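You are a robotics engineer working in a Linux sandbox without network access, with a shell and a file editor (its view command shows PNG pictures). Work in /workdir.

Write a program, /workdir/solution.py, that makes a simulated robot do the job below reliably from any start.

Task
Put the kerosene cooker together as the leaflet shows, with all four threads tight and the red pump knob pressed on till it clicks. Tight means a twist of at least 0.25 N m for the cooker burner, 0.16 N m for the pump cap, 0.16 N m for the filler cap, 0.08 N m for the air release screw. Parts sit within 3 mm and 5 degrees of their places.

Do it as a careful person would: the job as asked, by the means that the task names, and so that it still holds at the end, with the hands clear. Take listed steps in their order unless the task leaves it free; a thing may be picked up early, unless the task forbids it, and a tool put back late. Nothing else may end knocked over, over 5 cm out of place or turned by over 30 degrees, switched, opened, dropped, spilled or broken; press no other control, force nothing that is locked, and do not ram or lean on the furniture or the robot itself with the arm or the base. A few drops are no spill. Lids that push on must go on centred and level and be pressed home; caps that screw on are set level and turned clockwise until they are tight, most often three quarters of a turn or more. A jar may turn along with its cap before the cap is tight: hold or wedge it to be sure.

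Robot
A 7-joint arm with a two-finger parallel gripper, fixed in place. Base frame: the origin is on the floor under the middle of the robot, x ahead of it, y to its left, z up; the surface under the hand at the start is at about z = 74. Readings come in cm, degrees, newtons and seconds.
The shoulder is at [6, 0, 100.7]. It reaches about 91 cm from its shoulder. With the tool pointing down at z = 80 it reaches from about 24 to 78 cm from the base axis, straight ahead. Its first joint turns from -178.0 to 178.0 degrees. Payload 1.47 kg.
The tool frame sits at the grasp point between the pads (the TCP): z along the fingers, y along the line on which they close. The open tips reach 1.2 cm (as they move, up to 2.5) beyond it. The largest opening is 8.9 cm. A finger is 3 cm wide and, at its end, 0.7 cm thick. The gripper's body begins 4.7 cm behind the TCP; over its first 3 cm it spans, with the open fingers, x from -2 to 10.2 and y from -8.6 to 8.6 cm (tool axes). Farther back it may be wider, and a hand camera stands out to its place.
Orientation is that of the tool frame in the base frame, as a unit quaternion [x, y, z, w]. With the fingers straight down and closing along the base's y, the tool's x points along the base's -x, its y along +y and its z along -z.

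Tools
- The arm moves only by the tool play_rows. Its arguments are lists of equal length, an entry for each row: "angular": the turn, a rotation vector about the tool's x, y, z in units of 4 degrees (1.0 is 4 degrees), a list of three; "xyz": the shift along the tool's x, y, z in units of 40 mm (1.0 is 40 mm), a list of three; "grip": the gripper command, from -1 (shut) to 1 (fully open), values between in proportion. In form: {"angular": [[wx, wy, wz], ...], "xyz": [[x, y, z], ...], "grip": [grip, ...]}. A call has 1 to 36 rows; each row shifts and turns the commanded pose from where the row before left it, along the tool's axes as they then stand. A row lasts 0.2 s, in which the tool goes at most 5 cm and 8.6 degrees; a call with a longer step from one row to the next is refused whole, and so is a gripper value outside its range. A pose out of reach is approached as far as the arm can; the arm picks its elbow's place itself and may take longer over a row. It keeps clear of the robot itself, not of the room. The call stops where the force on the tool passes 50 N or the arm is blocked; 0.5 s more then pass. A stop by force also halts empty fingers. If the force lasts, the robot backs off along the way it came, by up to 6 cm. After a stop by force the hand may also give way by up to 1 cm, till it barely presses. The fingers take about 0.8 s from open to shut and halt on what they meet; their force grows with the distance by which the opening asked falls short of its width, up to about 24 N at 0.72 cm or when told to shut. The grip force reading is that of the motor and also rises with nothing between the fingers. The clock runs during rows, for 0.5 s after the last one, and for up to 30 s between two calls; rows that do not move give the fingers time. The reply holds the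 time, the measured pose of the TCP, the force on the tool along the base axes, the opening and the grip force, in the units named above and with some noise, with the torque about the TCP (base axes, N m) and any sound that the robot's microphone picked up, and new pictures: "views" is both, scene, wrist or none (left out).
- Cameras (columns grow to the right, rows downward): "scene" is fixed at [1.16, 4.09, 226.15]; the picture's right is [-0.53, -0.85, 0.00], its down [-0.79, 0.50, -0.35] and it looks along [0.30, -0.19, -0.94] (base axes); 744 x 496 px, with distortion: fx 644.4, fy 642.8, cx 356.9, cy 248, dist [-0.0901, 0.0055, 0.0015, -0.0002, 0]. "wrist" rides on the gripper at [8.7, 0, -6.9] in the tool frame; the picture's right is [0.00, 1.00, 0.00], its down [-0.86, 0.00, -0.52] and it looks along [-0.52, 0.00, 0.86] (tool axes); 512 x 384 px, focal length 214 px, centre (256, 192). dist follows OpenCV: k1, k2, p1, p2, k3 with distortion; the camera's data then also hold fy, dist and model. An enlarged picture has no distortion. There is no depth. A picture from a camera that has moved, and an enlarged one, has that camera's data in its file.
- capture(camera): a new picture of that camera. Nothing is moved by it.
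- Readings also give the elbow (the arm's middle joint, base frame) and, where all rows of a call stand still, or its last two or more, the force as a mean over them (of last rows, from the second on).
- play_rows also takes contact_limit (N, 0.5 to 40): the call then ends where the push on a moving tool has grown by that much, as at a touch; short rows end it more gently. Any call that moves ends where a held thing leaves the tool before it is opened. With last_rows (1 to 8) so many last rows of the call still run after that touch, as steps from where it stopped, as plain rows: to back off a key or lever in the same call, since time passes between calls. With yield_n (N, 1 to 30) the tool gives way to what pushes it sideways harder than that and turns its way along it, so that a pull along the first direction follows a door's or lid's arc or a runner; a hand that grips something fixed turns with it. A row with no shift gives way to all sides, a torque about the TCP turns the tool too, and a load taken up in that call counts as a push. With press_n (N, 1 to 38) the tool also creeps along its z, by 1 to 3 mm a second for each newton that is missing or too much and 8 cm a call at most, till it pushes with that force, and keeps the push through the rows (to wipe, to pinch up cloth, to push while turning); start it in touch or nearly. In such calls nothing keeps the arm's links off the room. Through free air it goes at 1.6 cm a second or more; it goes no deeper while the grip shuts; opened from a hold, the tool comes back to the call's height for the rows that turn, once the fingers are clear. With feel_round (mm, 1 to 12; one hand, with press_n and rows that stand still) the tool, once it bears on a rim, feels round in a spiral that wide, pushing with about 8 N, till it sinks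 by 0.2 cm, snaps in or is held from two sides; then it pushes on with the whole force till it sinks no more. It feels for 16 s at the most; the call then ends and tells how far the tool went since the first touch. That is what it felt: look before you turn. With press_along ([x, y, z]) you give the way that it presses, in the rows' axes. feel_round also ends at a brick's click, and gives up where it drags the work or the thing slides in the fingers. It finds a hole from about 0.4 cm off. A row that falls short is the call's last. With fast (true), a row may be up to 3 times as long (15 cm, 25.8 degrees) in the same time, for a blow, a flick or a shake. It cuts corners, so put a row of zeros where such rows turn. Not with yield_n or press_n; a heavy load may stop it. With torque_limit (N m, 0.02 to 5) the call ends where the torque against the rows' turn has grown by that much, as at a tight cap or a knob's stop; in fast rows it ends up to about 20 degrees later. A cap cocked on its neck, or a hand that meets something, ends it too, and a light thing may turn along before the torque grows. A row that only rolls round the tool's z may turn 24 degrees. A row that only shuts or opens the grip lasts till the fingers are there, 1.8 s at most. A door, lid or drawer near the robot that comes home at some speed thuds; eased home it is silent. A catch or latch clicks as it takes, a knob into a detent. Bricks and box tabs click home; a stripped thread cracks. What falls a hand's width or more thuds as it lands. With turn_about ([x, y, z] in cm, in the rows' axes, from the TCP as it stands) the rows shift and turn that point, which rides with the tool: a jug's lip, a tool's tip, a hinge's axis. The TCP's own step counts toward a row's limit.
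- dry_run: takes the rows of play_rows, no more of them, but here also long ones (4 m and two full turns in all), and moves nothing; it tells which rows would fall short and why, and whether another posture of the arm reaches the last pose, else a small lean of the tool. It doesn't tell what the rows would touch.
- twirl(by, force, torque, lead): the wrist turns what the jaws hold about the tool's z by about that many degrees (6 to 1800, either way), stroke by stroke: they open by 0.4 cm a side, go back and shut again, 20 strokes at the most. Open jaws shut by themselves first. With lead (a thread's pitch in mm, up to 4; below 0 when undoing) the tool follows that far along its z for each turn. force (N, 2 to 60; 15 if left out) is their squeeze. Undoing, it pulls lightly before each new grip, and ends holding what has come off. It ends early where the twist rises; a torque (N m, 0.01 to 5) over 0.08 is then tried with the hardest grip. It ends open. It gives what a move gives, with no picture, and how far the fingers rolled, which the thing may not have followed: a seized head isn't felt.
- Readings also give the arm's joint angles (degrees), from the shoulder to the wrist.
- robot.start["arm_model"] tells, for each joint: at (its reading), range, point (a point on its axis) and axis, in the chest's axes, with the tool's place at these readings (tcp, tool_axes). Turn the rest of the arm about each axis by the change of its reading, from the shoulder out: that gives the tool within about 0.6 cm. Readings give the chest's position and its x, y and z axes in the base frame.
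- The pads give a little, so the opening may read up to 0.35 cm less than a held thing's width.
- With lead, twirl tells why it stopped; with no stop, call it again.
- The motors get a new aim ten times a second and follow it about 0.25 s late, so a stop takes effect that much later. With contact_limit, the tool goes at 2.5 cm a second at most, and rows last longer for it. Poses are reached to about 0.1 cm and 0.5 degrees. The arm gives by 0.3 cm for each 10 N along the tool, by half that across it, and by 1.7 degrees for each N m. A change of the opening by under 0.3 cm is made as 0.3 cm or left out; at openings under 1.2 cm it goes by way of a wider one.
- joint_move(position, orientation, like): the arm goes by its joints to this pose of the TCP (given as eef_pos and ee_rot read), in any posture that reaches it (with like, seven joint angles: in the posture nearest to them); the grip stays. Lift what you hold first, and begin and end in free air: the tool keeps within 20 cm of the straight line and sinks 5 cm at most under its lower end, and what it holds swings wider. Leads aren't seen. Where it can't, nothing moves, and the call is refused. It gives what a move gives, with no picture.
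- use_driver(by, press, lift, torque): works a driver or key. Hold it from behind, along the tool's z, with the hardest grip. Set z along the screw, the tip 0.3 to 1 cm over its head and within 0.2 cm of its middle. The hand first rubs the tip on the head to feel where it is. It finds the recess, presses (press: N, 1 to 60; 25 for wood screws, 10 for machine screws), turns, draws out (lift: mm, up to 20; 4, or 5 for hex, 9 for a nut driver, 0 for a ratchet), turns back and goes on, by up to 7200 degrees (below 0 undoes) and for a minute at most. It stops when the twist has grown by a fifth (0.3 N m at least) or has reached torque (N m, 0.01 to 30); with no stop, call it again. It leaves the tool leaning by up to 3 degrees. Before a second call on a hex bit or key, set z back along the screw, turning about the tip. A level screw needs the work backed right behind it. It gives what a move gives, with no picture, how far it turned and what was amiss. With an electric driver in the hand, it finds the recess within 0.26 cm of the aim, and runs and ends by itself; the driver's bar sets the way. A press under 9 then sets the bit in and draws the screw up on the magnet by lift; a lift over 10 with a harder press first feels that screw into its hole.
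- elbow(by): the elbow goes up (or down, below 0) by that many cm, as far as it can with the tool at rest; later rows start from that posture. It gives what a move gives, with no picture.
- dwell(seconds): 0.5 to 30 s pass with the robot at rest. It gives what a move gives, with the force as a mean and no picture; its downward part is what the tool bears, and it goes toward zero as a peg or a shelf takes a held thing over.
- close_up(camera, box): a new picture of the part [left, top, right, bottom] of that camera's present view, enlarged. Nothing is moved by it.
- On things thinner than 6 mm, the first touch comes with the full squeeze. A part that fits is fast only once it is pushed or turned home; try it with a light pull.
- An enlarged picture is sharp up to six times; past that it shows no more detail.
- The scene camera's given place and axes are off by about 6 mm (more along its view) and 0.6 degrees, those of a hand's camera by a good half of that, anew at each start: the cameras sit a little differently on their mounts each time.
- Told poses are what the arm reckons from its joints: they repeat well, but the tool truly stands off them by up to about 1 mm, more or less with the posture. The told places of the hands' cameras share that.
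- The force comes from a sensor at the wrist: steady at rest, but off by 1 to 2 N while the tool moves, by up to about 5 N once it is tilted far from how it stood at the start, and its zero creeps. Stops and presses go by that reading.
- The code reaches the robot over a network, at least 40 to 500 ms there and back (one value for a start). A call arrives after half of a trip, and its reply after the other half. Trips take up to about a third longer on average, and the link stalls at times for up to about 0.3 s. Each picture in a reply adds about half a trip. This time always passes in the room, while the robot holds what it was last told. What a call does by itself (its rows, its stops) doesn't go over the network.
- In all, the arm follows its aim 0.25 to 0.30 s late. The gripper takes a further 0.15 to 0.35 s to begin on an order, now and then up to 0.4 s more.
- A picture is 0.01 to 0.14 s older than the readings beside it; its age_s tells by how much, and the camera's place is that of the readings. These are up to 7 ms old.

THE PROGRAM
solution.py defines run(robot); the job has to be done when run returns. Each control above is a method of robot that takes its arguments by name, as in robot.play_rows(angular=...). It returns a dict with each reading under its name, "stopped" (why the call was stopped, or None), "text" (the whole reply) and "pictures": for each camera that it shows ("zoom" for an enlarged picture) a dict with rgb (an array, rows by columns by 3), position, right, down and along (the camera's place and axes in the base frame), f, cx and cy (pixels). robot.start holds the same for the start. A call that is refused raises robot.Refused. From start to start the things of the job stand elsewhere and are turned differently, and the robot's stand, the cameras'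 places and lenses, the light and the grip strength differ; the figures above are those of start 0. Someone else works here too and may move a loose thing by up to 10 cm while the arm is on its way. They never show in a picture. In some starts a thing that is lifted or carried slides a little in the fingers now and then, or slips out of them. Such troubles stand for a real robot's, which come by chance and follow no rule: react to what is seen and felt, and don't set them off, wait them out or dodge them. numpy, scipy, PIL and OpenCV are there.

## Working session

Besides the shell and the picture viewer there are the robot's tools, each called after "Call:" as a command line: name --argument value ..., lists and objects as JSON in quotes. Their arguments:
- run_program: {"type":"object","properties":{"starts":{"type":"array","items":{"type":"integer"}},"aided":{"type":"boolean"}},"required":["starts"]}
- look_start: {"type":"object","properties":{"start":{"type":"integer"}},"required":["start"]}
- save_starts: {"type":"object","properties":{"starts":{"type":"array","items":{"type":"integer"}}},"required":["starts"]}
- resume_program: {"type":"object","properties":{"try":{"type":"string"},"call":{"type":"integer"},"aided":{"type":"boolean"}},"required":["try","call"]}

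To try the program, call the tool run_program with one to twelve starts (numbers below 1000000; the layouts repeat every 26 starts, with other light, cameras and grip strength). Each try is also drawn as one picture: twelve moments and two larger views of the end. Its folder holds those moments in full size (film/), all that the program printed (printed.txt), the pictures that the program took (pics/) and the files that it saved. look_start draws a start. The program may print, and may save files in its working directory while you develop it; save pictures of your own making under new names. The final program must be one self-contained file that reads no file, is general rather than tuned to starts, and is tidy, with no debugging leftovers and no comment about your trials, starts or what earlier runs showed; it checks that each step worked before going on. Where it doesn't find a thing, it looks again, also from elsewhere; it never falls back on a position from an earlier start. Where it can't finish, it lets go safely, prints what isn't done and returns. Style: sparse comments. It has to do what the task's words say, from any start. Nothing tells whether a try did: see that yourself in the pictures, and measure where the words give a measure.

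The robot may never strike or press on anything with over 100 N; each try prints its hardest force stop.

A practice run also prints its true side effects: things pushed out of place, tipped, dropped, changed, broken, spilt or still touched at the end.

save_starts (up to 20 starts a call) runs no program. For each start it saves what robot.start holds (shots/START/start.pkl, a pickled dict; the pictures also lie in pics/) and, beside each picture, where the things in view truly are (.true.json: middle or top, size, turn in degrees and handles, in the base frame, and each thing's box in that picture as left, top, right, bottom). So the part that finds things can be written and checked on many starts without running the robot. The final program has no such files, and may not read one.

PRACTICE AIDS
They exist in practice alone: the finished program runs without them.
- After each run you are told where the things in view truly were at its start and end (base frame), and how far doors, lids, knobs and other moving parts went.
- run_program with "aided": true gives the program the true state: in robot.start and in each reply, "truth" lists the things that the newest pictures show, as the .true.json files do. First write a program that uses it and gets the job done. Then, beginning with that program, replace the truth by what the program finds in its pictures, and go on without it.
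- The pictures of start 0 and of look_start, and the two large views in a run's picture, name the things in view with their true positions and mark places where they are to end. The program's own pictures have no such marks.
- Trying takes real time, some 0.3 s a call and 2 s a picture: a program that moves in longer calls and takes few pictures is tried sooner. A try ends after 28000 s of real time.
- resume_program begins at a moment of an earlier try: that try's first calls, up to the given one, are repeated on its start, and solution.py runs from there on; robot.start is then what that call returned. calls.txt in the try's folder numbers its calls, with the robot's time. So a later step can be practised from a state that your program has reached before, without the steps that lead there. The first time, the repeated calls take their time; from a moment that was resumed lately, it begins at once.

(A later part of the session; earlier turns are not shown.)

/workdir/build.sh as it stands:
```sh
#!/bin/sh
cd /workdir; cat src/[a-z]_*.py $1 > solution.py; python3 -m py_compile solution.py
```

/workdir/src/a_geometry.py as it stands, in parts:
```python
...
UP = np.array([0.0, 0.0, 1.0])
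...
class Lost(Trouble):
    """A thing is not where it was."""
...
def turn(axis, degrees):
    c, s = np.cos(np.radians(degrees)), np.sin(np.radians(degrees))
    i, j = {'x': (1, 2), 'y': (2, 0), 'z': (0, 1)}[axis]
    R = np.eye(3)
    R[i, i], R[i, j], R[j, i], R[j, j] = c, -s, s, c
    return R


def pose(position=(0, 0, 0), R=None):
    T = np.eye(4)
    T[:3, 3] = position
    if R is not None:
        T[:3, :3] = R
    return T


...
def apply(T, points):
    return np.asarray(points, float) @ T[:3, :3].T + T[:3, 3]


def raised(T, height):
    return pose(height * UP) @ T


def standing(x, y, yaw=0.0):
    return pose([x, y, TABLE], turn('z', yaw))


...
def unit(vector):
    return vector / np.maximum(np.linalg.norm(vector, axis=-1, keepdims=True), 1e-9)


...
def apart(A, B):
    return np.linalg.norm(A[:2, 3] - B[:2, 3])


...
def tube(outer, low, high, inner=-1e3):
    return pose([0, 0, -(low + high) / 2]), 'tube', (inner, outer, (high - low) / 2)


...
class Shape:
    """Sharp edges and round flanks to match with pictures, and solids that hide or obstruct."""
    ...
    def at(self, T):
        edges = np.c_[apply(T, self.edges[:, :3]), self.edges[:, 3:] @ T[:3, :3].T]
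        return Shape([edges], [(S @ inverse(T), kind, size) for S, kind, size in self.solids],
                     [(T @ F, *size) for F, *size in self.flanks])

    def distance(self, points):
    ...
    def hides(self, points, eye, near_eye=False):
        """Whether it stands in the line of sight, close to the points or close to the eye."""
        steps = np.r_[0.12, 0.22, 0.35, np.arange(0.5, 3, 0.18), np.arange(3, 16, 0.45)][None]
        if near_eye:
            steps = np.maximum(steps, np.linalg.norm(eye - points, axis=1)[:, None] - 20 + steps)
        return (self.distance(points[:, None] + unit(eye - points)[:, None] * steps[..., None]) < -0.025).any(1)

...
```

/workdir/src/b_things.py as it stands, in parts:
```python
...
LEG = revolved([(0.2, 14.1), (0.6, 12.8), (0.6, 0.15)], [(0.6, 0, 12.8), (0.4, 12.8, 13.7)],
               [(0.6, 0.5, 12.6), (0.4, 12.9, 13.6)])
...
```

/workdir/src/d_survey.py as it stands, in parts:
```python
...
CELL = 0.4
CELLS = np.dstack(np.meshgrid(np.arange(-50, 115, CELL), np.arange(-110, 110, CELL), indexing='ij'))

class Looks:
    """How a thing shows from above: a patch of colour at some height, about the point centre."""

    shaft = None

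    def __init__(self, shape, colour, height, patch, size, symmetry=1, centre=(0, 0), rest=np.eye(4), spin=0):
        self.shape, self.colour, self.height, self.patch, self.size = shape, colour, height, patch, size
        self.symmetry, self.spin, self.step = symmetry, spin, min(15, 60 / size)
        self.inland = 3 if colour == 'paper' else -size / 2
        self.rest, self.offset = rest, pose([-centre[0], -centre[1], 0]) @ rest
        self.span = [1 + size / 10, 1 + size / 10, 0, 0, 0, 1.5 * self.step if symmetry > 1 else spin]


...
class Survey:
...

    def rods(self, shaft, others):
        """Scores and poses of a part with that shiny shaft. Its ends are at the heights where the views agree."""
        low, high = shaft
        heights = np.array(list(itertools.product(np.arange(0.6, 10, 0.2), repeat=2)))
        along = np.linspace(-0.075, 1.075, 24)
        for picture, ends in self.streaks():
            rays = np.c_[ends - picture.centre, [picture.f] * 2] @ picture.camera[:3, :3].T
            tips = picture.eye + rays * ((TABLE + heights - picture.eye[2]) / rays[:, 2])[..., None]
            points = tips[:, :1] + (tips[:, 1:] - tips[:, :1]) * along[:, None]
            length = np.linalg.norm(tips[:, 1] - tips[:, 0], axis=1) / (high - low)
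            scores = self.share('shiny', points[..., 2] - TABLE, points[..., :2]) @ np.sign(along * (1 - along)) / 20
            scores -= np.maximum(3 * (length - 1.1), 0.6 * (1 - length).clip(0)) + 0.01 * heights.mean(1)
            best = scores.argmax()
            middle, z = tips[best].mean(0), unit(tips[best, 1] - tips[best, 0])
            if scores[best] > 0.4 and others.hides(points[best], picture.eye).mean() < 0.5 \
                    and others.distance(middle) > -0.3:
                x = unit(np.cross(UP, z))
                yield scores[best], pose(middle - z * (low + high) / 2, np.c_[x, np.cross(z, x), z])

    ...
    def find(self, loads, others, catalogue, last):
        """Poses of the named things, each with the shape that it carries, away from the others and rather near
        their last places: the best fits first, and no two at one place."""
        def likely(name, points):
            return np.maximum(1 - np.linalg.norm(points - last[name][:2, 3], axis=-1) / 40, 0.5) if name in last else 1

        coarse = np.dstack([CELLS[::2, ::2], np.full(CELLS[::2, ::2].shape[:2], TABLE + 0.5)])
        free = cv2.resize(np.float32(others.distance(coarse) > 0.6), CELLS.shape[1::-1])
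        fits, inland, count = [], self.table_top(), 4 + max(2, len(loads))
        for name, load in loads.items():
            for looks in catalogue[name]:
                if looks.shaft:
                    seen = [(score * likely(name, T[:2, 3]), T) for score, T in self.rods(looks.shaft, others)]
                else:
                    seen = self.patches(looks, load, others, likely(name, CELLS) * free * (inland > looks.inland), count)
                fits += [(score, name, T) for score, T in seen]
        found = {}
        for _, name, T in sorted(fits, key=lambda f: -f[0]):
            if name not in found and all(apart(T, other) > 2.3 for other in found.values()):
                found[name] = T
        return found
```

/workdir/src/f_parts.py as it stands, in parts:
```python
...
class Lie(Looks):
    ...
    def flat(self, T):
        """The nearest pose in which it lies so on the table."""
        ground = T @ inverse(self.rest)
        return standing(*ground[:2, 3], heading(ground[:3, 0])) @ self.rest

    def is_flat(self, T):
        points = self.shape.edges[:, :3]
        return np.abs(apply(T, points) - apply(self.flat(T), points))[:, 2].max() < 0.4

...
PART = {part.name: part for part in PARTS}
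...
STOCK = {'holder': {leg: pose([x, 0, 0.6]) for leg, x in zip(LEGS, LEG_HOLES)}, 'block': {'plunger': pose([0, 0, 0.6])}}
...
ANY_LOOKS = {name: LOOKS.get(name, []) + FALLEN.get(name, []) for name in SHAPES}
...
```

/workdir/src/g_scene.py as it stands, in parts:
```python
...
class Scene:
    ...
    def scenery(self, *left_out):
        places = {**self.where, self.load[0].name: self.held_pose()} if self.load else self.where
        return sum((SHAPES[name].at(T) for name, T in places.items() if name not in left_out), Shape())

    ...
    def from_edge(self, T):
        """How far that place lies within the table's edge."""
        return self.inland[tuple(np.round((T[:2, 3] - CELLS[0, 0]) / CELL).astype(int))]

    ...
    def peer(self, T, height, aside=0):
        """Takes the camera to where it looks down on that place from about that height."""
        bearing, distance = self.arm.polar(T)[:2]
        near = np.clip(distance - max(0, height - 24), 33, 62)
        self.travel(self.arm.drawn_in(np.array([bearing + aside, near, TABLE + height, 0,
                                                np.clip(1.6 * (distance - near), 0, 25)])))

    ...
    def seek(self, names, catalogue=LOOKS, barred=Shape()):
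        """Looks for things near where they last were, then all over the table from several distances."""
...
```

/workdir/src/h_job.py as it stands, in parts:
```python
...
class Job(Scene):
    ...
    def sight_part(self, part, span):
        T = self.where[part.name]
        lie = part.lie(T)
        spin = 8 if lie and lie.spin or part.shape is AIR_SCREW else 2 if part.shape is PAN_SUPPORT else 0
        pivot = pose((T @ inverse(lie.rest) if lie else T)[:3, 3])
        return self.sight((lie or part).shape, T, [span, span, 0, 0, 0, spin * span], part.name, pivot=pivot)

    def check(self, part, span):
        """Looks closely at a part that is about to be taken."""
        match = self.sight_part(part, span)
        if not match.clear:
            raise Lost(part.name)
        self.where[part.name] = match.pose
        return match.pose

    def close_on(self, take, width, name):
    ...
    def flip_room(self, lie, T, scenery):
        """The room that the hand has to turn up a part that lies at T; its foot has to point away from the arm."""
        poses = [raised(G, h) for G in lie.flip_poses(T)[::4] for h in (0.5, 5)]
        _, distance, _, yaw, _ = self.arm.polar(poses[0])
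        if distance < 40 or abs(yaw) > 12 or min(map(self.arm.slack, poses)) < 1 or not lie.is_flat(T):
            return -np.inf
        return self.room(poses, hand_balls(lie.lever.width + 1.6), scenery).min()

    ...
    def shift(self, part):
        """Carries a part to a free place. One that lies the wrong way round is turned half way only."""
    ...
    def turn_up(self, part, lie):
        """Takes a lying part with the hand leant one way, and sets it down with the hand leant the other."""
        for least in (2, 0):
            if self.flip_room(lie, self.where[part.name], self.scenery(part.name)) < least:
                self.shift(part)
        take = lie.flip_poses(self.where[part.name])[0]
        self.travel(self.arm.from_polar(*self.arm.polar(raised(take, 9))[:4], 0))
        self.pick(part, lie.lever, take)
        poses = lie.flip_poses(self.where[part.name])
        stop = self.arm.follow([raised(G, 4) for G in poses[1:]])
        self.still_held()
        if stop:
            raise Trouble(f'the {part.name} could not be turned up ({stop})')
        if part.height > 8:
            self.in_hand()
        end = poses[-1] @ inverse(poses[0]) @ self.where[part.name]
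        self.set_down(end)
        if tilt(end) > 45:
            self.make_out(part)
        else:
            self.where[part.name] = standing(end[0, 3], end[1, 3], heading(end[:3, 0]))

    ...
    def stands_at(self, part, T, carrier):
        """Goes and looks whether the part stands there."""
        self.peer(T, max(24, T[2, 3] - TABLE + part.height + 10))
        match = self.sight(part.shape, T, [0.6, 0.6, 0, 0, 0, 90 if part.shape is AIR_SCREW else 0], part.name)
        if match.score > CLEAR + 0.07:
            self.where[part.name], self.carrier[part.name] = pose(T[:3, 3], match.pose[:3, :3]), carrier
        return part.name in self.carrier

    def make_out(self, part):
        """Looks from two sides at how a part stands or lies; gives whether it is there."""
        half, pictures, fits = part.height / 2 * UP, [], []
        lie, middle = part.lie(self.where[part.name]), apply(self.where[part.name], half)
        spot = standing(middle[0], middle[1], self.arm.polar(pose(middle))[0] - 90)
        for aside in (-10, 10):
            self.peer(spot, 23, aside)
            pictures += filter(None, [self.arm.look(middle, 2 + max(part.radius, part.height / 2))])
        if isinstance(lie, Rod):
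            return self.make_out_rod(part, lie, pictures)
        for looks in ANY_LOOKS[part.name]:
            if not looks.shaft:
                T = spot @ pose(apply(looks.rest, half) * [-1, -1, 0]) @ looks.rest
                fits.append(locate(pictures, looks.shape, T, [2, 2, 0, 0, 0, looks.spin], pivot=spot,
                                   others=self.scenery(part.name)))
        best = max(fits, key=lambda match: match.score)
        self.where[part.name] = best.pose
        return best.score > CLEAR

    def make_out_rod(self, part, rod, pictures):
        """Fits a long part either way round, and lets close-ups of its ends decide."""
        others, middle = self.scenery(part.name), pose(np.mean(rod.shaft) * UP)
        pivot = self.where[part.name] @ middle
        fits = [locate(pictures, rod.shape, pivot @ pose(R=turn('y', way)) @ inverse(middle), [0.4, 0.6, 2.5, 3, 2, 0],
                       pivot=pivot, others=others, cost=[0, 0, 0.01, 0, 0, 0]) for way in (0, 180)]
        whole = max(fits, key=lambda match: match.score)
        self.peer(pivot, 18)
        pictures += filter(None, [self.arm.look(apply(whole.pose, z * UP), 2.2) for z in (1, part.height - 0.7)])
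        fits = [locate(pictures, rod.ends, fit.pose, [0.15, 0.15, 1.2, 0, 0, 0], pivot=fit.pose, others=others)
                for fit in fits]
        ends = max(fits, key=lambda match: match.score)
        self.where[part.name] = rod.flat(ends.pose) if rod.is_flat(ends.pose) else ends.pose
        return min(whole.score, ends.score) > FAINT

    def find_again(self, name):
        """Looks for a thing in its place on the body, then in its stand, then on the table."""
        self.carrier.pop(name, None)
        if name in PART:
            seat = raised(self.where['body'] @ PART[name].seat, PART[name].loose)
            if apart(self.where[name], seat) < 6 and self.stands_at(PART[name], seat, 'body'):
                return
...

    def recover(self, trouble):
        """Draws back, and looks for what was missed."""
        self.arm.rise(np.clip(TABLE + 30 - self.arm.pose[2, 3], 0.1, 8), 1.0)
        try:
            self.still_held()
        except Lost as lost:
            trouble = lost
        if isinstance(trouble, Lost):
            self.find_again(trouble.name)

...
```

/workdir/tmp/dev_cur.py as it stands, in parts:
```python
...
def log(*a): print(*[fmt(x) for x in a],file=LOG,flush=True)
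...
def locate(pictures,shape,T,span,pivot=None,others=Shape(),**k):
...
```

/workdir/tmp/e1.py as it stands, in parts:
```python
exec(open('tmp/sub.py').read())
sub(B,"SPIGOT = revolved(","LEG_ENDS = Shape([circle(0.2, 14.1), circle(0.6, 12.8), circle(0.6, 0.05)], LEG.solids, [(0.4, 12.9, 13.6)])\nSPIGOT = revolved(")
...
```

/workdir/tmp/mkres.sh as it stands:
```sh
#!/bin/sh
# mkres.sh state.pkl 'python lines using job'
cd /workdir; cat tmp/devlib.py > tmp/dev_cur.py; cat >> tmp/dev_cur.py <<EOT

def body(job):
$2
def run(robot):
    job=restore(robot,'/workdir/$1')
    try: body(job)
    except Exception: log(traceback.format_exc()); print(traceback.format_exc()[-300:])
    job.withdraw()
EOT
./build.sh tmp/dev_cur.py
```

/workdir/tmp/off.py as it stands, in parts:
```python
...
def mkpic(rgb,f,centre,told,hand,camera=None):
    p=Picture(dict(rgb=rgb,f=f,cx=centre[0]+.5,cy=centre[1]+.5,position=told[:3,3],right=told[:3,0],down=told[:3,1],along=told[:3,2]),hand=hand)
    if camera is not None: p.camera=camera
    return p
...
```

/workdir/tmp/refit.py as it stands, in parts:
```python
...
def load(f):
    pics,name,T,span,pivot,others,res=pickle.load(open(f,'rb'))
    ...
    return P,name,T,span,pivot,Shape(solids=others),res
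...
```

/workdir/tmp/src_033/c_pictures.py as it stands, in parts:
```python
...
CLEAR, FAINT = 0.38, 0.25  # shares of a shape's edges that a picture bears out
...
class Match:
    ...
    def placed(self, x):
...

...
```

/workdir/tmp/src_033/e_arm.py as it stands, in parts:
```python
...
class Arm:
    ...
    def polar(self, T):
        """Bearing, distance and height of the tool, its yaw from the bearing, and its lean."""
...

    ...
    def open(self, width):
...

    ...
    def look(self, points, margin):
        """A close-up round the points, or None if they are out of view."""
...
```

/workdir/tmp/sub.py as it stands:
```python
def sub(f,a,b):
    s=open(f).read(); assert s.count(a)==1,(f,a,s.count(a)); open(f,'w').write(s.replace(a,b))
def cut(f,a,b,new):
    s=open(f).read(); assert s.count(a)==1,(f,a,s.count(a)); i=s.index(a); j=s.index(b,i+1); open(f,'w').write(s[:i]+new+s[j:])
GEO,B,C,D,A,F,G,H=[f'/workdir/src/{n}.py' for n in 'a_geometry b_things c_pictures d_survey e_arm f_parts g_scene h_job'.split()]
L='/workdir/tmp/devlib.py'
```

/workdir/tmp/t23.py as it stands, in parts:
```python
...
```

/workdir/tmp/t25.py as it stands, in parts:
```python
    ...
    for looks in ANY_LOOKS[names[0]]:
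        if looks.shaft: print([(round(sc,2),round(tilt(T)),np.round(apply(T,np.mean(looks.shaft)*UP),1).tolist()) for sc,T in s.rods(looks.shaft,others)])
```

View /workdir/tmp/m.png

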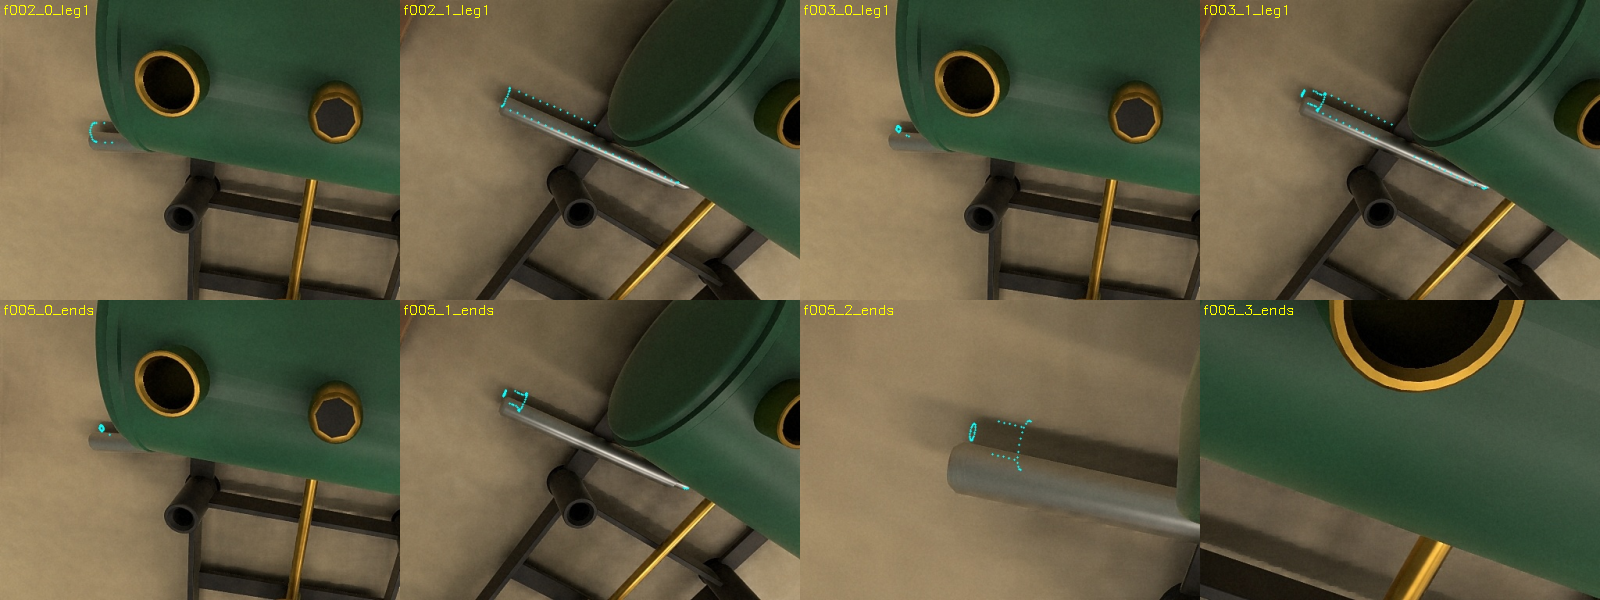

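```bash
cd /workdir && grep -E "fit [0-9]+ (leg|plunger|\?|ends).* tilt" runs/0[23]*/log.txt | awk -F: '{print $1}' | sort | uniq -c; grep -E "fit [0-9]+ (leg|plunger|\?|ends).* tilt" runs/031_*/log.txt runs/032_*/log.txt | cut -c1-150 | head -40
```

```text
      1 runs/024_start3/log.txt
      1 runs/025_start3/log.txt
     14 runs/030_start8/log.txt
     10 runs/031_start8/log.txt
     14 runs/032_start8/log.txt
      3 runs/033_start129/log.txt
runs/031_start8/log.txt:  fit 4 leg 1 score 0.17 n 229 x [-2.55, 1.68, -125.61] at [44.79, 9.7, 74.6] tilt 90
runs/031_start8/log.txt:  fit 29 leg 1 score 0.4 n 119 x [2.49, -0.69, 164.63] at [43.37, 9.41, 74.6] tilt 90
runs/031_start8/log.txt:  fit 71 plunger@ score 0.51 n 276 x [-0.17, -0.25, 64.16] at [52.29, 29.36, 74.88] tilt 91
runs/031_start8/log.txt:  fit 72 plunger@ score 0.62 n 112 x [-0.02, -0.03, 2.33] at [52.18, 29.32, 74.88] tilt 91
runs/031_start8/log.txt:  fit 73 plunger@ score 0.58 n 104 x [-0.05, 0.04, 0.13] at [52.13, 29.36, 74.88] tilt 91
runs/031_start8/log.txt:  fit 74 plunger@ score 0.5 n 79 x [-0.03] at [47.34, 33.44, 79.85] tilt 91
runs/031_start8/log.txt:  fit 75 plunger@ score 0.48 n 102 x [-0.01, -0.04, 1.29] at [47.32, 33.45, 79.77] tilt 90
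runs/031_start8/log.txt:  fit 76 plunger@ score 0.34 n 102 x [-0.23, -0.0, -0.36, 3.66] at [47.13, 33.3, 79.37] tilt 87
runs/031_start8/log.txt:  fit 77 plunger@ score 0.61 n 89 x [0.08, -0.29, -0.85] at [47.49, 33.2, 74.88] tilt 91
runs/031_start8/log.txt:  fit 78 plunger@ score 0.54 n 84 x [0.02, -0.01, 1.1] at [47.48, 33.23, 74.88] tilt 91
runs/032_start8/log.txt:  fit 4 leg 1 score 0.41 n 113 x [2.48, -0.86, 164.66] at [43.23, 9.38, 74.6] tilt 90
runs/032_start8/log.txt:  fit 15 leg 1 score 0.39 n 143 x [1.25, 0.17, 87.64] at [56.78, 9.44, 74.6] tilt 90
runs/032_start8/log.txt:  fit 16 ? score 0.15 n 123 x [-0.1, 0.03, -0.76] at [56.77, 9.47, 74.6] tilt 90
runs/032_start8/log.txt:  fit 17 ? score 0.11 n 78 x [-0.15, -0.29, -1.47] at [56.87, -4.85, 74.6] tilt 90
runs/032_start8/log.txt:  fit 18 leg 1 score 0.39 n 58 x [0.03, 0.16, 1.7] at [56.59, 9.63, 74.6] tilt 90
runs/032_start8/log.txt:  fit 19 leg 1 score 0.46 n 37 x [-0.02, -0.72, -0.99] at [56.69, 8.91, 74.6] tilt 90
runs/032_start8/log.txt:  fit 20 leg 1 score 0.59 n 32 x [0.07, -1.21, 0.29] at [56.72, 7.69, 74.6] tilt 90
runs/032_start8/log.txt:  fit 21 leg 1 score 0.09 n 43 x [-0.94, 1.04, 0.48] at [55.73, 8.73, 74.6] tilt 90
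runs/032_start8/log.txt:  fit 24 leg 1 score 0.39 n 143 x [1.24, 0.17, 87.58] at [56.78, 9.45, 74.6] tilt 90
runs/032_start8/log.txt:  fit 25 ? score 0.15 n 114 x [-0.11, 0.02, -0.93] at [56.79, 9.47, 74.6] tilt 90
runs/032_start8/log.txt:  fit 26 ? score 0.06 n 114 x [-0.13, -0.21, -3.23] at [56.67, -4.76, 74.6] tilt 90
runs/032_start8/log.txt:  fit 27 leg 1 score 0.42 n 58 x [0.01, 0.24, 1.71] at [56.59, 9.71, 74.6] tilt 90
runs/032_start8/log.txt:  fit 28 leg 1 score 0.43 n 51 x [-0.02, 0.1, -0.77] at [56.67, 9.81, 74.6] tilt 90
runs/032_start8/log.txt:  fit 29 leg 1 score 0.46 n 56 x [0.02, -0.06, 0.3] at [56.65, 9.75, 74.6] tilt 90
```

```bash
cd /workdir && cat > tmp/t26.py <<'EOT'
exec(open('/workdir/tmp/off.py').read())
def loadf(f):
    P,name,T,span,pivot,o,res=pickle.load(open(f,'rb'))
    return [mkpic(cv2.imdecode(b,1),fo,c,told,Shape(solids=h),cam) for b,fo,c,told,cam,h in P],T,span,pivot,Shape(solids=o),res
def hue(p,s=1.5):
    level=np.log(cv2.GaussianBlur(p.rgb.astype(np.float32),(0,0),s)+8)
    return level-level.mean(2,keepdims=True)
if __name__=='__main__':
    ims=[]
    for f,j in (('041_start129/f005',1),('041_start129/f005',2),('032_start8/f016',0),('032_start8/f016',2),('032_start8/f016',3),('032_start8/f018',0),('032_start8/f029',0),('031_start8/f072',0)):
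        p=loadf(f'runs/{f}.pkl')[0][j]; h=hue(p)
        ims.append(np.vstack([p.rgb,np.uint8(np.clip(128+h*400,0,255))])[:,:,::-1])
    cv2.imwrite('tmp/m.png',cv2.resize(np.vstack([np.hstack(ims[:4]),np.hstack(ims[4:])]),None,fx=.65,fy=.65,interpolation=cv2.INTER_AREA))
EOT
python3 tmp/t26.py
```

```text
(no output)
```

View /workdir/tmp/m.png

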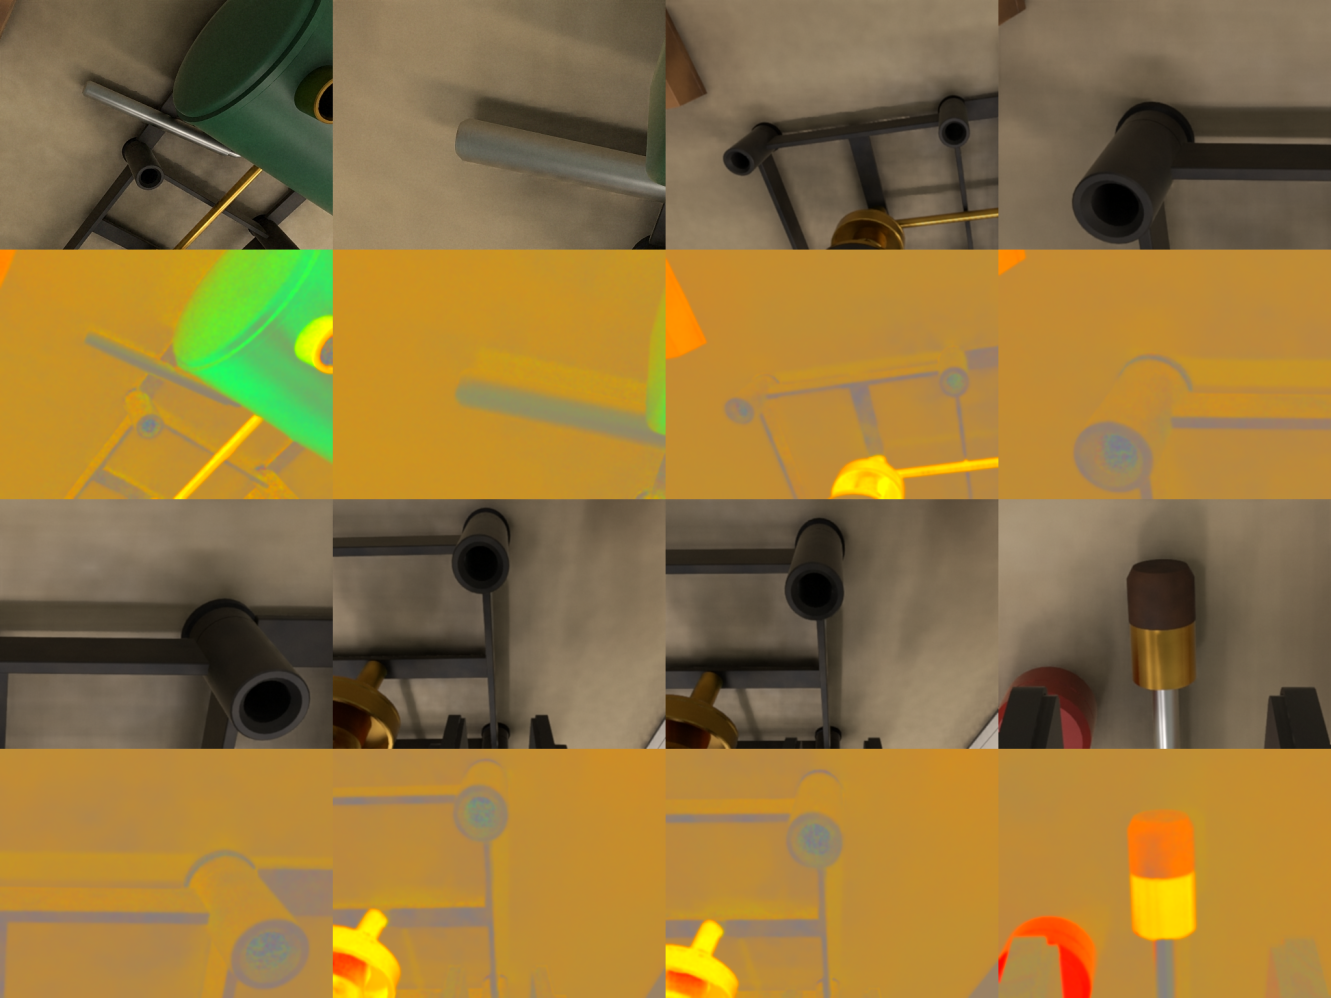

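```bash
cd /workdir && python3 - <<'EOT'
exec(open('tmp/sub.py').read())
cut(H,'    def make_out(self, part):','    def recover','''    def make_out(self, part):
        """Looks from two sides at how a part stands or lies on the table; gives whether it is there."""
        half, pictures, fits = part.height / 2 * UP, [], []
        middle = apply(self.where[part.name], half)
        spot = standing(middle[0], middle[1], self.arm.polar(pose(middle))[0] - 90)
        for aside in (-10, 10):
            self.peer(spot, 23, aside)
            pictures += filter(None, [self.arm.look(middle, 2 + max(part.radius, part.height / 2))])
        for looks in ANY_LOOKS[part.name]:
            if not looks.shaft:
                T = spot @ pose(apply(looks.rest, half) * [-1, -1, 0]) @ looks.rest
                fits.append(locate(pictures, looks.shape, T, [2, 2, 0, 0, 0, looks.spin], pivot=spot,
                                   others=self.scenery(part.name)))
        best = max(fits, key=lambda match: match.score)
        self.where[part.name] = best.pose
        return best.score > CLEAR

    def make_out_rod(self, part, rod):
        """Lets close-ups of a long part's ends decide which way round it lies; gives whether it is there."""
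        half, pictures = np.mean(rod.shaft), []
        pivot = self.where[part.name] @ pose(half * UP)
        for height, aside in ((27, 0), (18, 0)):
            self.peer(pivot, height, aside)
            pictures += filter(None, [self.arm.look(apply(pivot, z * UP), 2.6) for z in (1 - half, half - 1)])
        fits = [locate(pictures, rod.ends, pivot @ pose(R=turn('y', way)) @ pose(-half * UP), [0.3, 0.3, 1.5, 0, 0, 0],
                       pivot=pivot, others=self.scenery(part.name)) for way in (0, 180)]
        best = max(fits, key=lambda match: match.score)
        T = best.placed(best.x * [0, 0, 1, 0, 0, 0])
        self.where[part.name] = rod.flat(T) if rod.is_flat(T) else T
        return part.shape is LEG or best.score > FAINT

    def find_loose(self, name):
        """Looks for a thing on the table, past what only seems to be it."""
        last, barred = self.where[name], Shape()
        for _ in range(3):
            self.seek([name], ANY_LOOKS, barred)
            if len(ANY_LOOKS[name]) == 1:
                return
            part, lie = PART[name], PART[name].lie(self.where[name])
            if self.make_out_rod(part, lie) if isinstance(lie, Rod) else self.make_out(part):
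                return
            middle = apply(self.where[name], part.height / 2 * UP)
            barred += Shape(solids=[tube(2, -1, 12)]).at(standing(middle[0], middle[1]))
            self.where[name] = last
        raise Lost(name)

    def find_again(self, name):
        """Looks for a thing in its place on the body, then in its stand, then on the table."""
        self.carrier.pop(name, None)
        if name in PART:
            seat = raised(self.where['body'] @ PART[name].seat, PART[name].loose)
            if apart(self.where[name], seat) < 6 and self.stands_at(PART[name], seat, 'body'):
                return
        for stand, stock in STOCK.items():
            if name in stock and apart(self.where[name], self.where[stand] @ stock[name]) < 6:
                self.seek([stand])
                if self.stands_at(PART[name], self.where[stand] @ stock[name], stand):
                    return
        self.find_loose(name)

''')
sub(H,'''        for least in (2, 0):
            if self.flip_room(lie, self.where[part.name], self.scenery(part.name)) < least:
                self.shift(part)
''','''        for least in (2, 0, 0, -np.inf):
            if self.flip_room(lie, self.where[part.name], self.scenery(part.name)) > least:
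                break
            self.shift(part)
            if lie.shaft:
                self.find_loose(part.name)
''')
sub(H,'''        match = self.sight_part(part, span)
        if not match.clear:
            raise Lost(part.name)
        self.where[part.name] = match.pose
        return match.pose
''','''        if part.shape is LEG and part.lie(self.where[part.name]):  # its shadow has sharper edges than it has
            return self.where[part.name]
        match = self.sight_part(part, span)
        if not match.clear:
            raise Lost(part.name)
        self.where[part.name] = match.pose
        return match.pose
''')
sub(F,"[:, 2].max() < 0.4","[:, 2].max() < 0.7")
sub(D,"middle, z = tips[best].mean(0), unit(","middle, z = tips[best].mean(0) - 0.15 * UP, unit(")
EOT
tmp/mkres.sh runs/033_start129/s0284.pkl "    job.recover(Lost('leg 1')); job.do(PART['leg 1'])"
```

```text
(no output)
```

Call:
resume_program --try "033_start129" --call 284

```text
start 129: the program ran to its end; ended at 804 s after 123 calls; force stops 0; side effects: none; picture: runs/042_start129/film.png
truly, at the start (base frame, cm): kerosene cooker body middle [31.5, 38.3, 80.1], turned 42.0 degrees; spirit cup middle [-2.7, 60.2, 74.7], turned 173.0 degrees; inner burner cap middle [8.4, 60.7, 75.2], turned 120.0 degrees; outer burner cap middle [20.7, 77.0, 75.6], turned -103.0 degrees; wind ring middle [33.2, 64.4, 75.3], turned -19.0 degrees; cooker leg middle [7.8, 70.7, 81.6], turned -45.0 degrees; cooker leg middle [11.5, 67.0, 81.6], turned -45.0 degrees; cooker leg middle [15.3, 63.1, 81.6], turned -45.0 degrees; cooker leg middle [19.1, 59.4, 81.6], turned -45.0 degrees; pan support middle [67.3, 17.8, 75.0], turned 14.0 degrees; pump plunger middle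 [43.6, 17.4, 79.5], turned -45.0 degrees; cooker burner middle [16.7, 49.7, 76.9], turned -116.0 degrees; pump cap middle [48.1, 11.0, 74.7], turned 134.0 degrees; pump knob middle [48.2, 33.6, 75.0], turned -152.0 degrees; filler cap middle [57.7, -0.8, 74.8], turned 10.0 degrees; air release screw middle [37.6, 22.0, 74.7], turned 71.0 degrees
truly, at the end (base frame, cm): kerosene cooker body middle [31.5, 38.3, 80.1], turned 42.0 degrees; spirit cup middle [26.5, 33.8, 79.9], turned 125.0 degrees; outer burner cap middle [26.5, 33.8, 85.7], turned -121.0 degrees; wind ring middle [26.4, 33.8, 85.1], turned -21.0 degrees; cooker leg middle [7.8, 70.7, 81.6], turned -45.0 degrees; cooker leg middle [11.5, 67.0, 81.6], turned -45.0 degrees; cooker leg middle [15.3, 63.1, 81.6], turned -45.0 degrees; cooker leg middle [23.1, 27.9, 81.0], turned -71.0 degrees; pan support middle [67.3, 17.8, 75.0], turned 14.0 degrees; pump plunger middle [43.6, 17.4, 79.5], turned -45.0 degrees; cooker burner middle [26.4, 33.8, 82.4], turned 180.0 degrees; pump cap middle [48.1, 11.0, 74.7], turned 134.0 degrees; pump knob middle [48.2, 33.6, 75.0], turned -152.0 degrees; filler cap middle [57.7, -0.8, 74.8], turned 10.0 degrees; air release screw middle [37.6, 22.0, 74.7], turned 71.0 degrees; wooden leg holder middle [13.4, 65.1, 75.8], turned -45.0 degrees
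leg 1: the leg 1 is not where it was
leg 1: the leg 1 is out of reach
leg 1: the leg 1 is out of reach
leg 1: the leg 1 is out of reach
leg 1: the leg 1 is out of reach
leg 1: the leg 1 is out of reach
leg 1: the leg 1 is out of reach
leg 1: the leg 1 is out of reach
x,'name',x) for x in a if isinstance(x,(Part,str,list))],show(self,r),f'{time.process_time()-t:.1f}cpu'); return r
                             ~^^^^^^^^^^^^^
  File "solution.py", line 1117, in plan
    raise Trouble(f'the {part.name} is out of reach')
<run_path>.Trouble: the leg 1 is out of reach
```

```bash
cd /workdir; grep -v "dwell\|^  File\|^    [a-z~^]" runs/042_start129/log.txt | cut -c1-200 | sed -n '14,75p'; ls runs/042_start129/film
```

```text
== leg 1
-- free_spot leg 1 [3.0, 57.9] 0.9cpu
-- plan leg 1 [<<run_path>.Grip object at 0x7fa0e7b57b10>, <<run_path>.Grip object at 0x7fa0e7b57ed0>, <<run_path>.Grip object at 0x7fa0e7b44200>, <<run_path>.Grip object at 0x7fa0f83cfbd0>, <<run_pat
    . 320 657.9s rows 1  [23.12, 28.16, 92.0] F [-0.69, 0.36, -0.06] M [-0.06, -0.09, 0.0] o 2.79 0.1  
    . 321 659.7s rows 4  [19.06, 21.32, 91.99] F [-0.8, 0.3, 0.1] M [-0.05, -0.11, 0.01] o 2.79 0.1  
    . 322 662.8s rows 2 {'contact_limit': 10} [19.1, 21.4, 86.85] F [-0.5, 0.4, 0.1] M [-0.05, -0.07, 0.01] o 2.79 0.1  
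    . 323 665.6s rows 9 {'contact_limit': 8} [19.09, 21.41, 82.47] F [-0.6, 0.3, -0.1] M [-0.05, -0.09, 0.0] o 2.79 0.0  
    . 325 670.0s rows 10 {'contact_limit': 6} [19.15, 21.42, 79.72] F [-0.5, 0.3, 0.0] M [-0.04, -0.08, 0.0] o 2.79 0.1  
    . 326 671.5s rows 1  [19.16, 21.43, 79.74] F [-0.56, 0.25, 0.1] M [-0.03, -0.07, 0.0] o 0.0 23.1  
    . 327 673.3s rows 1  [19.16, 21.43, 79.74] F [-0.55, 0.28, 0.11] M [-0.04, -0.06, 0.0] o 2.79 0.0  
!! TROUBLE the leg 1 is not where it was
## saved trouble 327
    . 328 675.8s rows 8  [19.17, 21.41, 87.81] F [-0.4, 0.1, -0.1] M [-0.02, -0.06, -0.01] o 2.79 0.0  
    . 329 679.2s rows 12  [26.68, 25.8, 109.95] F [-0.3, 0.4, -0.4] M [-0.05, -0.05, 0.0] o 2.79 0.0 ['q', 72, -29, -16, 121, -7, 87, 8] 
    . 337 686.9s rows 6  [16.47, 31.21, 110.05] F [-0.5, 0.5, 0.1] M [-0.07, -0.06, -0.01] o 2.79 0.0  
    . 345 694.2s rows 6  [21.77, 29.02, 102.92] F [-0.5, 0.1, 0.3] M [-0.02, -0.06, -0.01] o 2.79 0.1  
    . 346 696.4s rows 1 {'contact_limit': 10} [21.82, 28.97, 100.05] F [-0.7, 0.3, 0.1] M [-0.04, -0.1, 0.0] o 2.79 0.0  
-- note 353 missing ['leg 1'] {} 6cpu
    . 354 711.2s rows 13  [30.96, 45.53, 118.06] F [-0.6, 0.2, 0.1] M [-0.02, -0.08, -0.05] o 2.79 0.0 ['q', 75, -10, -12, 102, -3, 63, 2] 
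    . 362 719.9s rows 11  [4.68, 52.11, 118.04] F [-0.4, 0.6, -0.3] M [-0.06, -0.05, -0.03] o 2.79 0.1 ['q', 90, -10, 1, 101, 0, 63, 0] 
    . 370 730.6s rows 21  [50.42, 27.11, 118.01] F [-0.2, 0.6, -0.4] M [-0.07, -0.05, -0.05] o 2.79 0.1 ['q', 61, -11, -26, 101, -6, 64, 4] 
    . 371 732.5s joint_move   [50.44, 27.11, 118.0] F [-0.4, 0.4, 0.0] M [-0.04, -0.05, -0.04] o 2.79 0.1 ['q', 30, -10, 1, 101, 1, 63, -1] 
    . 379 741.1s rows 12  [57.99, 1.27, 117.91] F [-0.3, 0.3, -0.5] M [-0.04, -0.06, -0.02] o 2.79 0.1 ['q', 15, -10, -12, 102, -3, 63, 2] 
-- note 386 missing [] {'leg 1': [7.9, 15.2, -26, 133]} 5cpu
    . 387 760.1s rows 36  [4.98, 32.85, 106.8] F [-0.2, 0.6, -0.4] M [-0.1, -0.03, 0.0] o 2.79 0.0 ['q', 56, -33, 26, 127, 14, 84, -15] 
    . 388 761.2s rows 1  [5.04, 32.92, 103.9] F [0.2, 0.4, -0.1] M [-0.07, 0.03, 0.0] o 2.79 0.1  
    . 389 763.3s rows 1 {'contact_limit': 10} [5.02, 33.0, 100.95] F [-0.5, 0.4, -0.2] M [-0.05, -0.08, -0.01] o 2.79 0.2  
    . 390 764.8s elbow  {'by': 20} [5.03, 33.0, 100.96] F [-0.1, 0.8, -0.2] M [-0.12, -0.01, -0.01] o 2.79 0.0 ['q', 68, -31, 20, 137, 11, 73, -10] ['out of reach, approached as far as the arm can: ro
    . 394 768.5s rows 1  [4.92, 33.0, 100.96] F [-0.1, 0.8, -0.3] M [-0.11, -0.01, -0.01] o 2.79 0.1  
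    . 395 773.1s rows 3 {'contact_limit': 10} [5.05, 33.0, 92.01] F [-0.3, 0.5, -0.4] M [-0.07, -0.04, 0.0] o 2.79 0.1  
  fit 3 ends score 0.13 n 148 x [0.11, 0.22, -0.4] at [8.09, 15.3, 84.24] tilt 133
  fit 4 ends score 0.13 n 270 x [-0.02, 0.33, 0.1] at [3.26, 5.75, 74.47] tilt 47
-- free_spot leg 1 [3.0, 57.9] 1.0cpu
!! TROUBLE the leg 1 is out of reach
## saved trouble 398
    . 399 782.0s rows 8  [5.02, 32.94, 100.02] F [-0.4, 0.4, -0.7] M [-0.05, -0.05, -0.01] o 2.79 0.1  
-- free_spot leg 1 [3.0, 57.9] 0.9cpu
!! TROUBLE the leg 1 is out of reach
## saved trouble 399
    . 400 785.5s rows 4  [5.04, 32.93, 103.97] F [-0.1, 0.6, -0.8] M [-0.08, -0.01, 0.0] o 2.79 0.1  
-- free_spot leg 1 [3.0, 57.9] 1.0cpu
!! TROUBLE the leg 1 is out of reach
## saved trouble 400
    . 401 788.5s rows 1  [5.01, 32.96, 104.04] F [-0.2, 0.5, -0.5] M [-0.07, -0.02, 0.0] o 2.79 0.1  
-- free_spot leg 1 [3.0, 57.9] 1.0cpu
!! TROUBLE the leg 1 is out of reach
## saved trouble 401
    . 402 791.5s rows 1  [5.03, 32.95, 104.16] F [-0.2, 0.5, -0.4] M [-0.06, -0.03, 0.0] o 2.79 0.1  
-- free_spot leg 1 [3.0, 57.9] 1.0cpu
!! TROUBLE the leg 1 is out of reach
## saved trouble 402
    . 403 794.6s rows 1  [5.03, 32.96, 104.26] F [-0.3, 0.7, -0.3] M [-0.09, -0.04, -0.01] o 2.79 0.0  
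-- free_spot leg 1 [3.0, 57.9] 1.0cpu
!! TROUBLE the leg 1 is out of reach
## saved trouble 403
    . 404 797.6s rows 1  [5.03, 32.98, 104.35] F [-0.4, 0.7, -0.4] M [-0.1, -0.05, -0.01] o 2.79 0.1  
-- free_spot leg 1 [3.0, 57.9] 1.0cpu
Traceback (most recent call last):
00_600s.png
01_632s.png
02_632s.png
03_666s.png
04_666s.png
05_701s.png
06_701s.png
07_741s.png
08_741s.png
09_782s.png
10_782s.png
11_804s.png
```

```bash
cd /workdir && sed -i 's/if isinstance(x,(Part,str,list))\]/if isinstance(x,(Part,str))]/' tmp/devlib.py; grep -v "dwell\|^  File\|^    [a-z~^]" runs/042_start129/log.txt | cut -c1-200 | sed -n '1,14p'; grep -v "dwell" runs/041_start129/log.txt | cut -c1-200 | sed -n '3,5p'; grep -B6 -A3 "saved trouble 284" runs/033_start129/log.txt | cut -c1-220;  python3 tmp/t25.py $(ls runs/042_start129/n*.pkl | sed -n 1p)
```

```text
!! TROUBLE the leg 1 is not where it was
## saved trouble 284
    . 285 606.5s rows 2  [25.7, 23.14, 104.02] F [-0.6, 0.3, -0.9] M [-0.04, -0.08, 0.0] o 1.21 27.7  
    . 286 609.1s rows 7  [26.26, 32.11, 109.94] F [-0.5, 0.3, -0.7] M [-0.04, -0.07, -0.03] o 1.21 27.7  
    . 294 616.8s rows 6  [14.06, 37.25, 110.06] F [-0.6, 0.3, -0.6] M [-0.05, -0.08, -0.04] o 1.21 27.3  
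    . 302 624.8s rows 9  [24.21, 44.47, 102.98] F [-0.8, 0.3, -0.8] M [-0.04, -0.12, -0.01] o 1.15 27.9 ['q', 79, -2, -11, 110, -1, 69, 1] 
    . 303 626.9s rows 1 {'contact_limit': 10} [24.22, 44.47, 99.97] F [-0.9, 0.1, -0.4] M [-0.02, -0.13, -0.01] o 1.15 28.5  
-- note 310 missing [] {'leg 1': [22.3, 25.8, -37, 109]} 7cpu
    . 311 641.5s rows 8  [23.09, 28.21, 100.93] F [-0.8, 0.5, -0.5] M [-0.08, -0.12, 0.0] o 1.15 28.7  
    . 315 645.7s rows 2  [23.1, 28.24, 100.92] F [-0.9, 0.6, -0.6] M [-0.08, -0.12, 0.0] o 1.15 28.5  
    . 316 650.2s rows 3 {'contact_limit': 10} [23.12, 28.17, 92.03] F [-0.8, 0.4, -0.5] M [-0.06, -0.11, 0.0] o 1.15 27.9  
  fit 1 ends score 0.08 n 102 x [-0.36, -0.05, -1.47] at [22.9, 27.09, 79.6] tilt 109
  fit 2 ends score 0.11 n 134 x [-0.33, 0.07, 1.13] at [13.52, 14.48, 74.23] tilt 71
== leg 1
    . 285 605.3s rows 8  [24.99, 46.3, 102.43] F [-0.8, 0.3, 0.1] M [-0.05, -0.11, -0.01] o 0.0 22.5  
    . 286 607.7s rows 7  [21.33, 51.34, 109.96] F [-0.6, 0.3, 0.3] M [-0.04, -0.08, -0.04] o 0.0 22.5  
    . 294 615.8s rows 8  [2.8, 53.37, 110.02] F [-1.0, 0.4, -0.2] M [-0.04, -0.13, -0.05] o 0.0 22.3  
    . 281 596.5s rows 17 {'contact_limit': 6} [19.12, 59.41, 87.47] F [-0.5, 0.4, 0.3] M [-0.05, -0.07, 0.0] o 2.79 0.1  
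    . 282 598.3s rows 1  [19.11, 59.4, 87.47] F [-0.55, 0.51, 0.1] M [-0.08, -0.07, 0.0] o 1.21 27.3  
    . 283 600.2s rows 5  [19.07, 59.47, 92.42] F [-0.5, 0.4, -0.9] M [-0.05, -0.08, 0.0] o 1.21 27.5  
-- viewpoint [49.5, 30.5, 96.6, -7.3, 0.3] 0.2cpu
    . 284 602.7s rows 18  [25.04, 46.36, 94.35] F [-0.5, 0.0, -0.1] M [-0.02, -0.08, -0.01] o 0.0 22.7 ['q', 76, 7, -9, 112, 2, 60, 3] ['stopped in row 7: the held thing left the tool; the commanded pose is now the measu
!! TROUBLE the leg 1 is not where it was
## saved trouble 284
    . 285 605.3s rows 8  [25.04, 46.3, 102.35] F [-0.6, 0.4, 0.1] M [-0.07, -0.09, -0.01] o 0.0 22.9  
    . 286 607.7s rows 7  [21.22, 51.31, 110.0] F [-0.7, 0.6, 0.0] M [-0.07, -0.08, -0.04] o 0.0 22.6  
    . 287 609.1s dwell   [21.25, 51.29, 110.02] F [-0.82, 0.46, -0.17] M [-0.03, -0.13, -0.05] o 0.0 22.7  
0 [[513.0, 700.0], [499.0, 859.0]]
1 [[477.0, 721.0], [477.0, 755.0]]
2 [[742.0, 523.0], [792.0, 547.0]]
[(np.float64(0.77), 107, [18.3, 20.3, 76.5]), (np.float64(0.45), 147, [9.6, 27.5, 79.0])]
```

View /workdir/tmp/m.png

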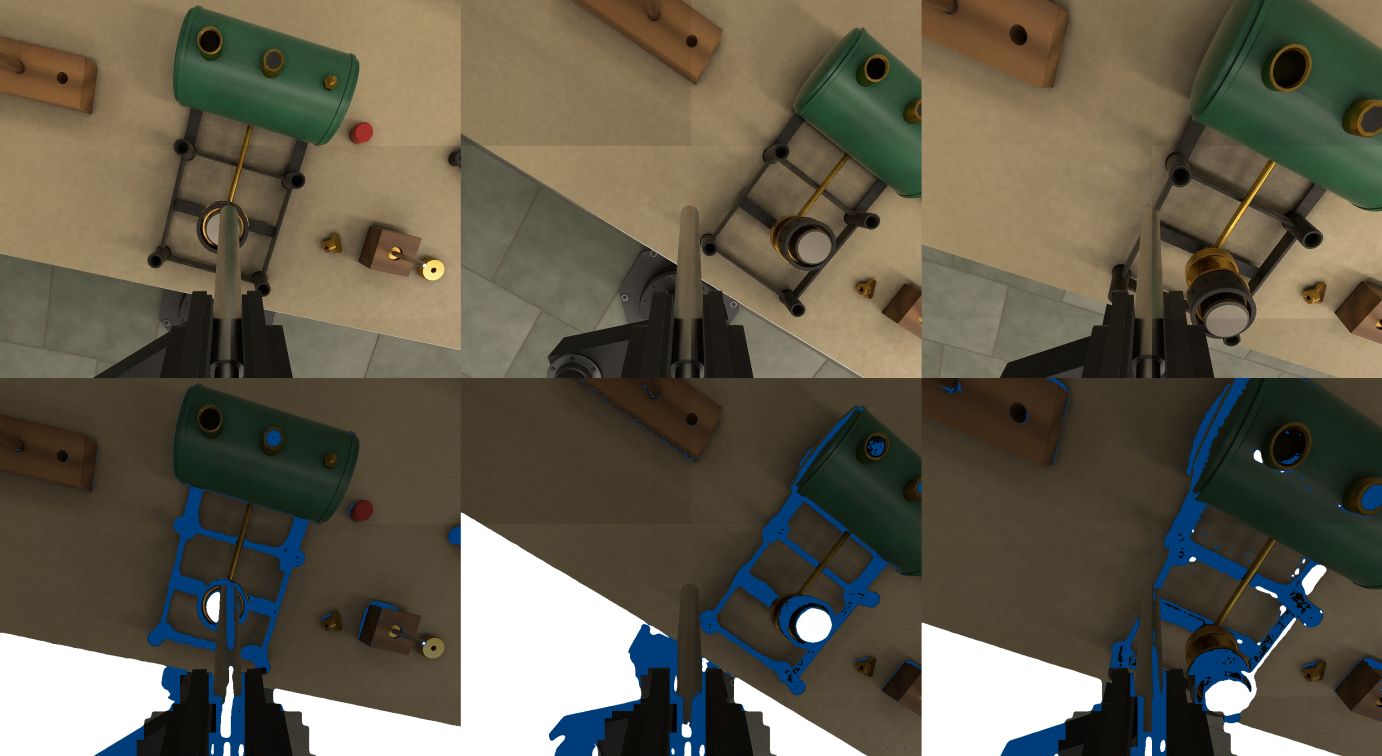

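```bash
cd /workdir && python3 - <<'EOT'
exec(open('tmp/sub.py').read())
sub(D,'''class Looks:''','''def cell(point):
    return tuple(np.clip(np.round((point[:2] - CELLS[0, 0]) / CELL).astype(int), 0, np.array(CELLS.shape[:2]) - 1))


class Looks:''')
sub(G,"        return self.inland[tuple(np.round((T[:2, 3] - CELLS[0, 0]) / CELL).astype(int))]","        return self.inland[cell(T[:3, 3])]")
sub(D,"    def rods(self, shaft, others):","    def rods(self, shaft, others, inland):")
sub(D,"""            if scores[best] > 0.4 and others.hides(points[best], picture.eye).mean() < 0.5 \\
                    and others.distance(middle) > -0.3:""","""            if scores[best] > 0.4 and inland[cell(middle)] > 0 and others.distance(middle) > -0.3 \\
                    and others.hides(points[best], picture.eye).mean() < 0.5:""")
sub(D,"self.rods(looks.shaft, others)]","self.rods(looks.shaft, others, inland)]")
sub(D,"heights = np.array(list(itertools.product(np.arange(0.6, 10, 0.2), repeat=2)))","heights = np.array([h for h in itertools.product(np.arange(0.6, 11, 0.2), repeat=2) if min(h) < 6])")
sub(H,"        return part.shape is LEG or best.score > FAINT","        return best.score > FAINT / 2")
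EOT
sed -i 's/s.rods(looks.shaft,others)/s.rods(looks.shaft,others,s.table_top())/' tmp/t25.py tmp/t23.py
cat tmp/devlib.py tmp/stress.py > tmp/dev_cur.py; ./build.sh tmp/dev_cur.py; python3 -c "import solution"; rm -f log.txt
```

```text
(no output)
```

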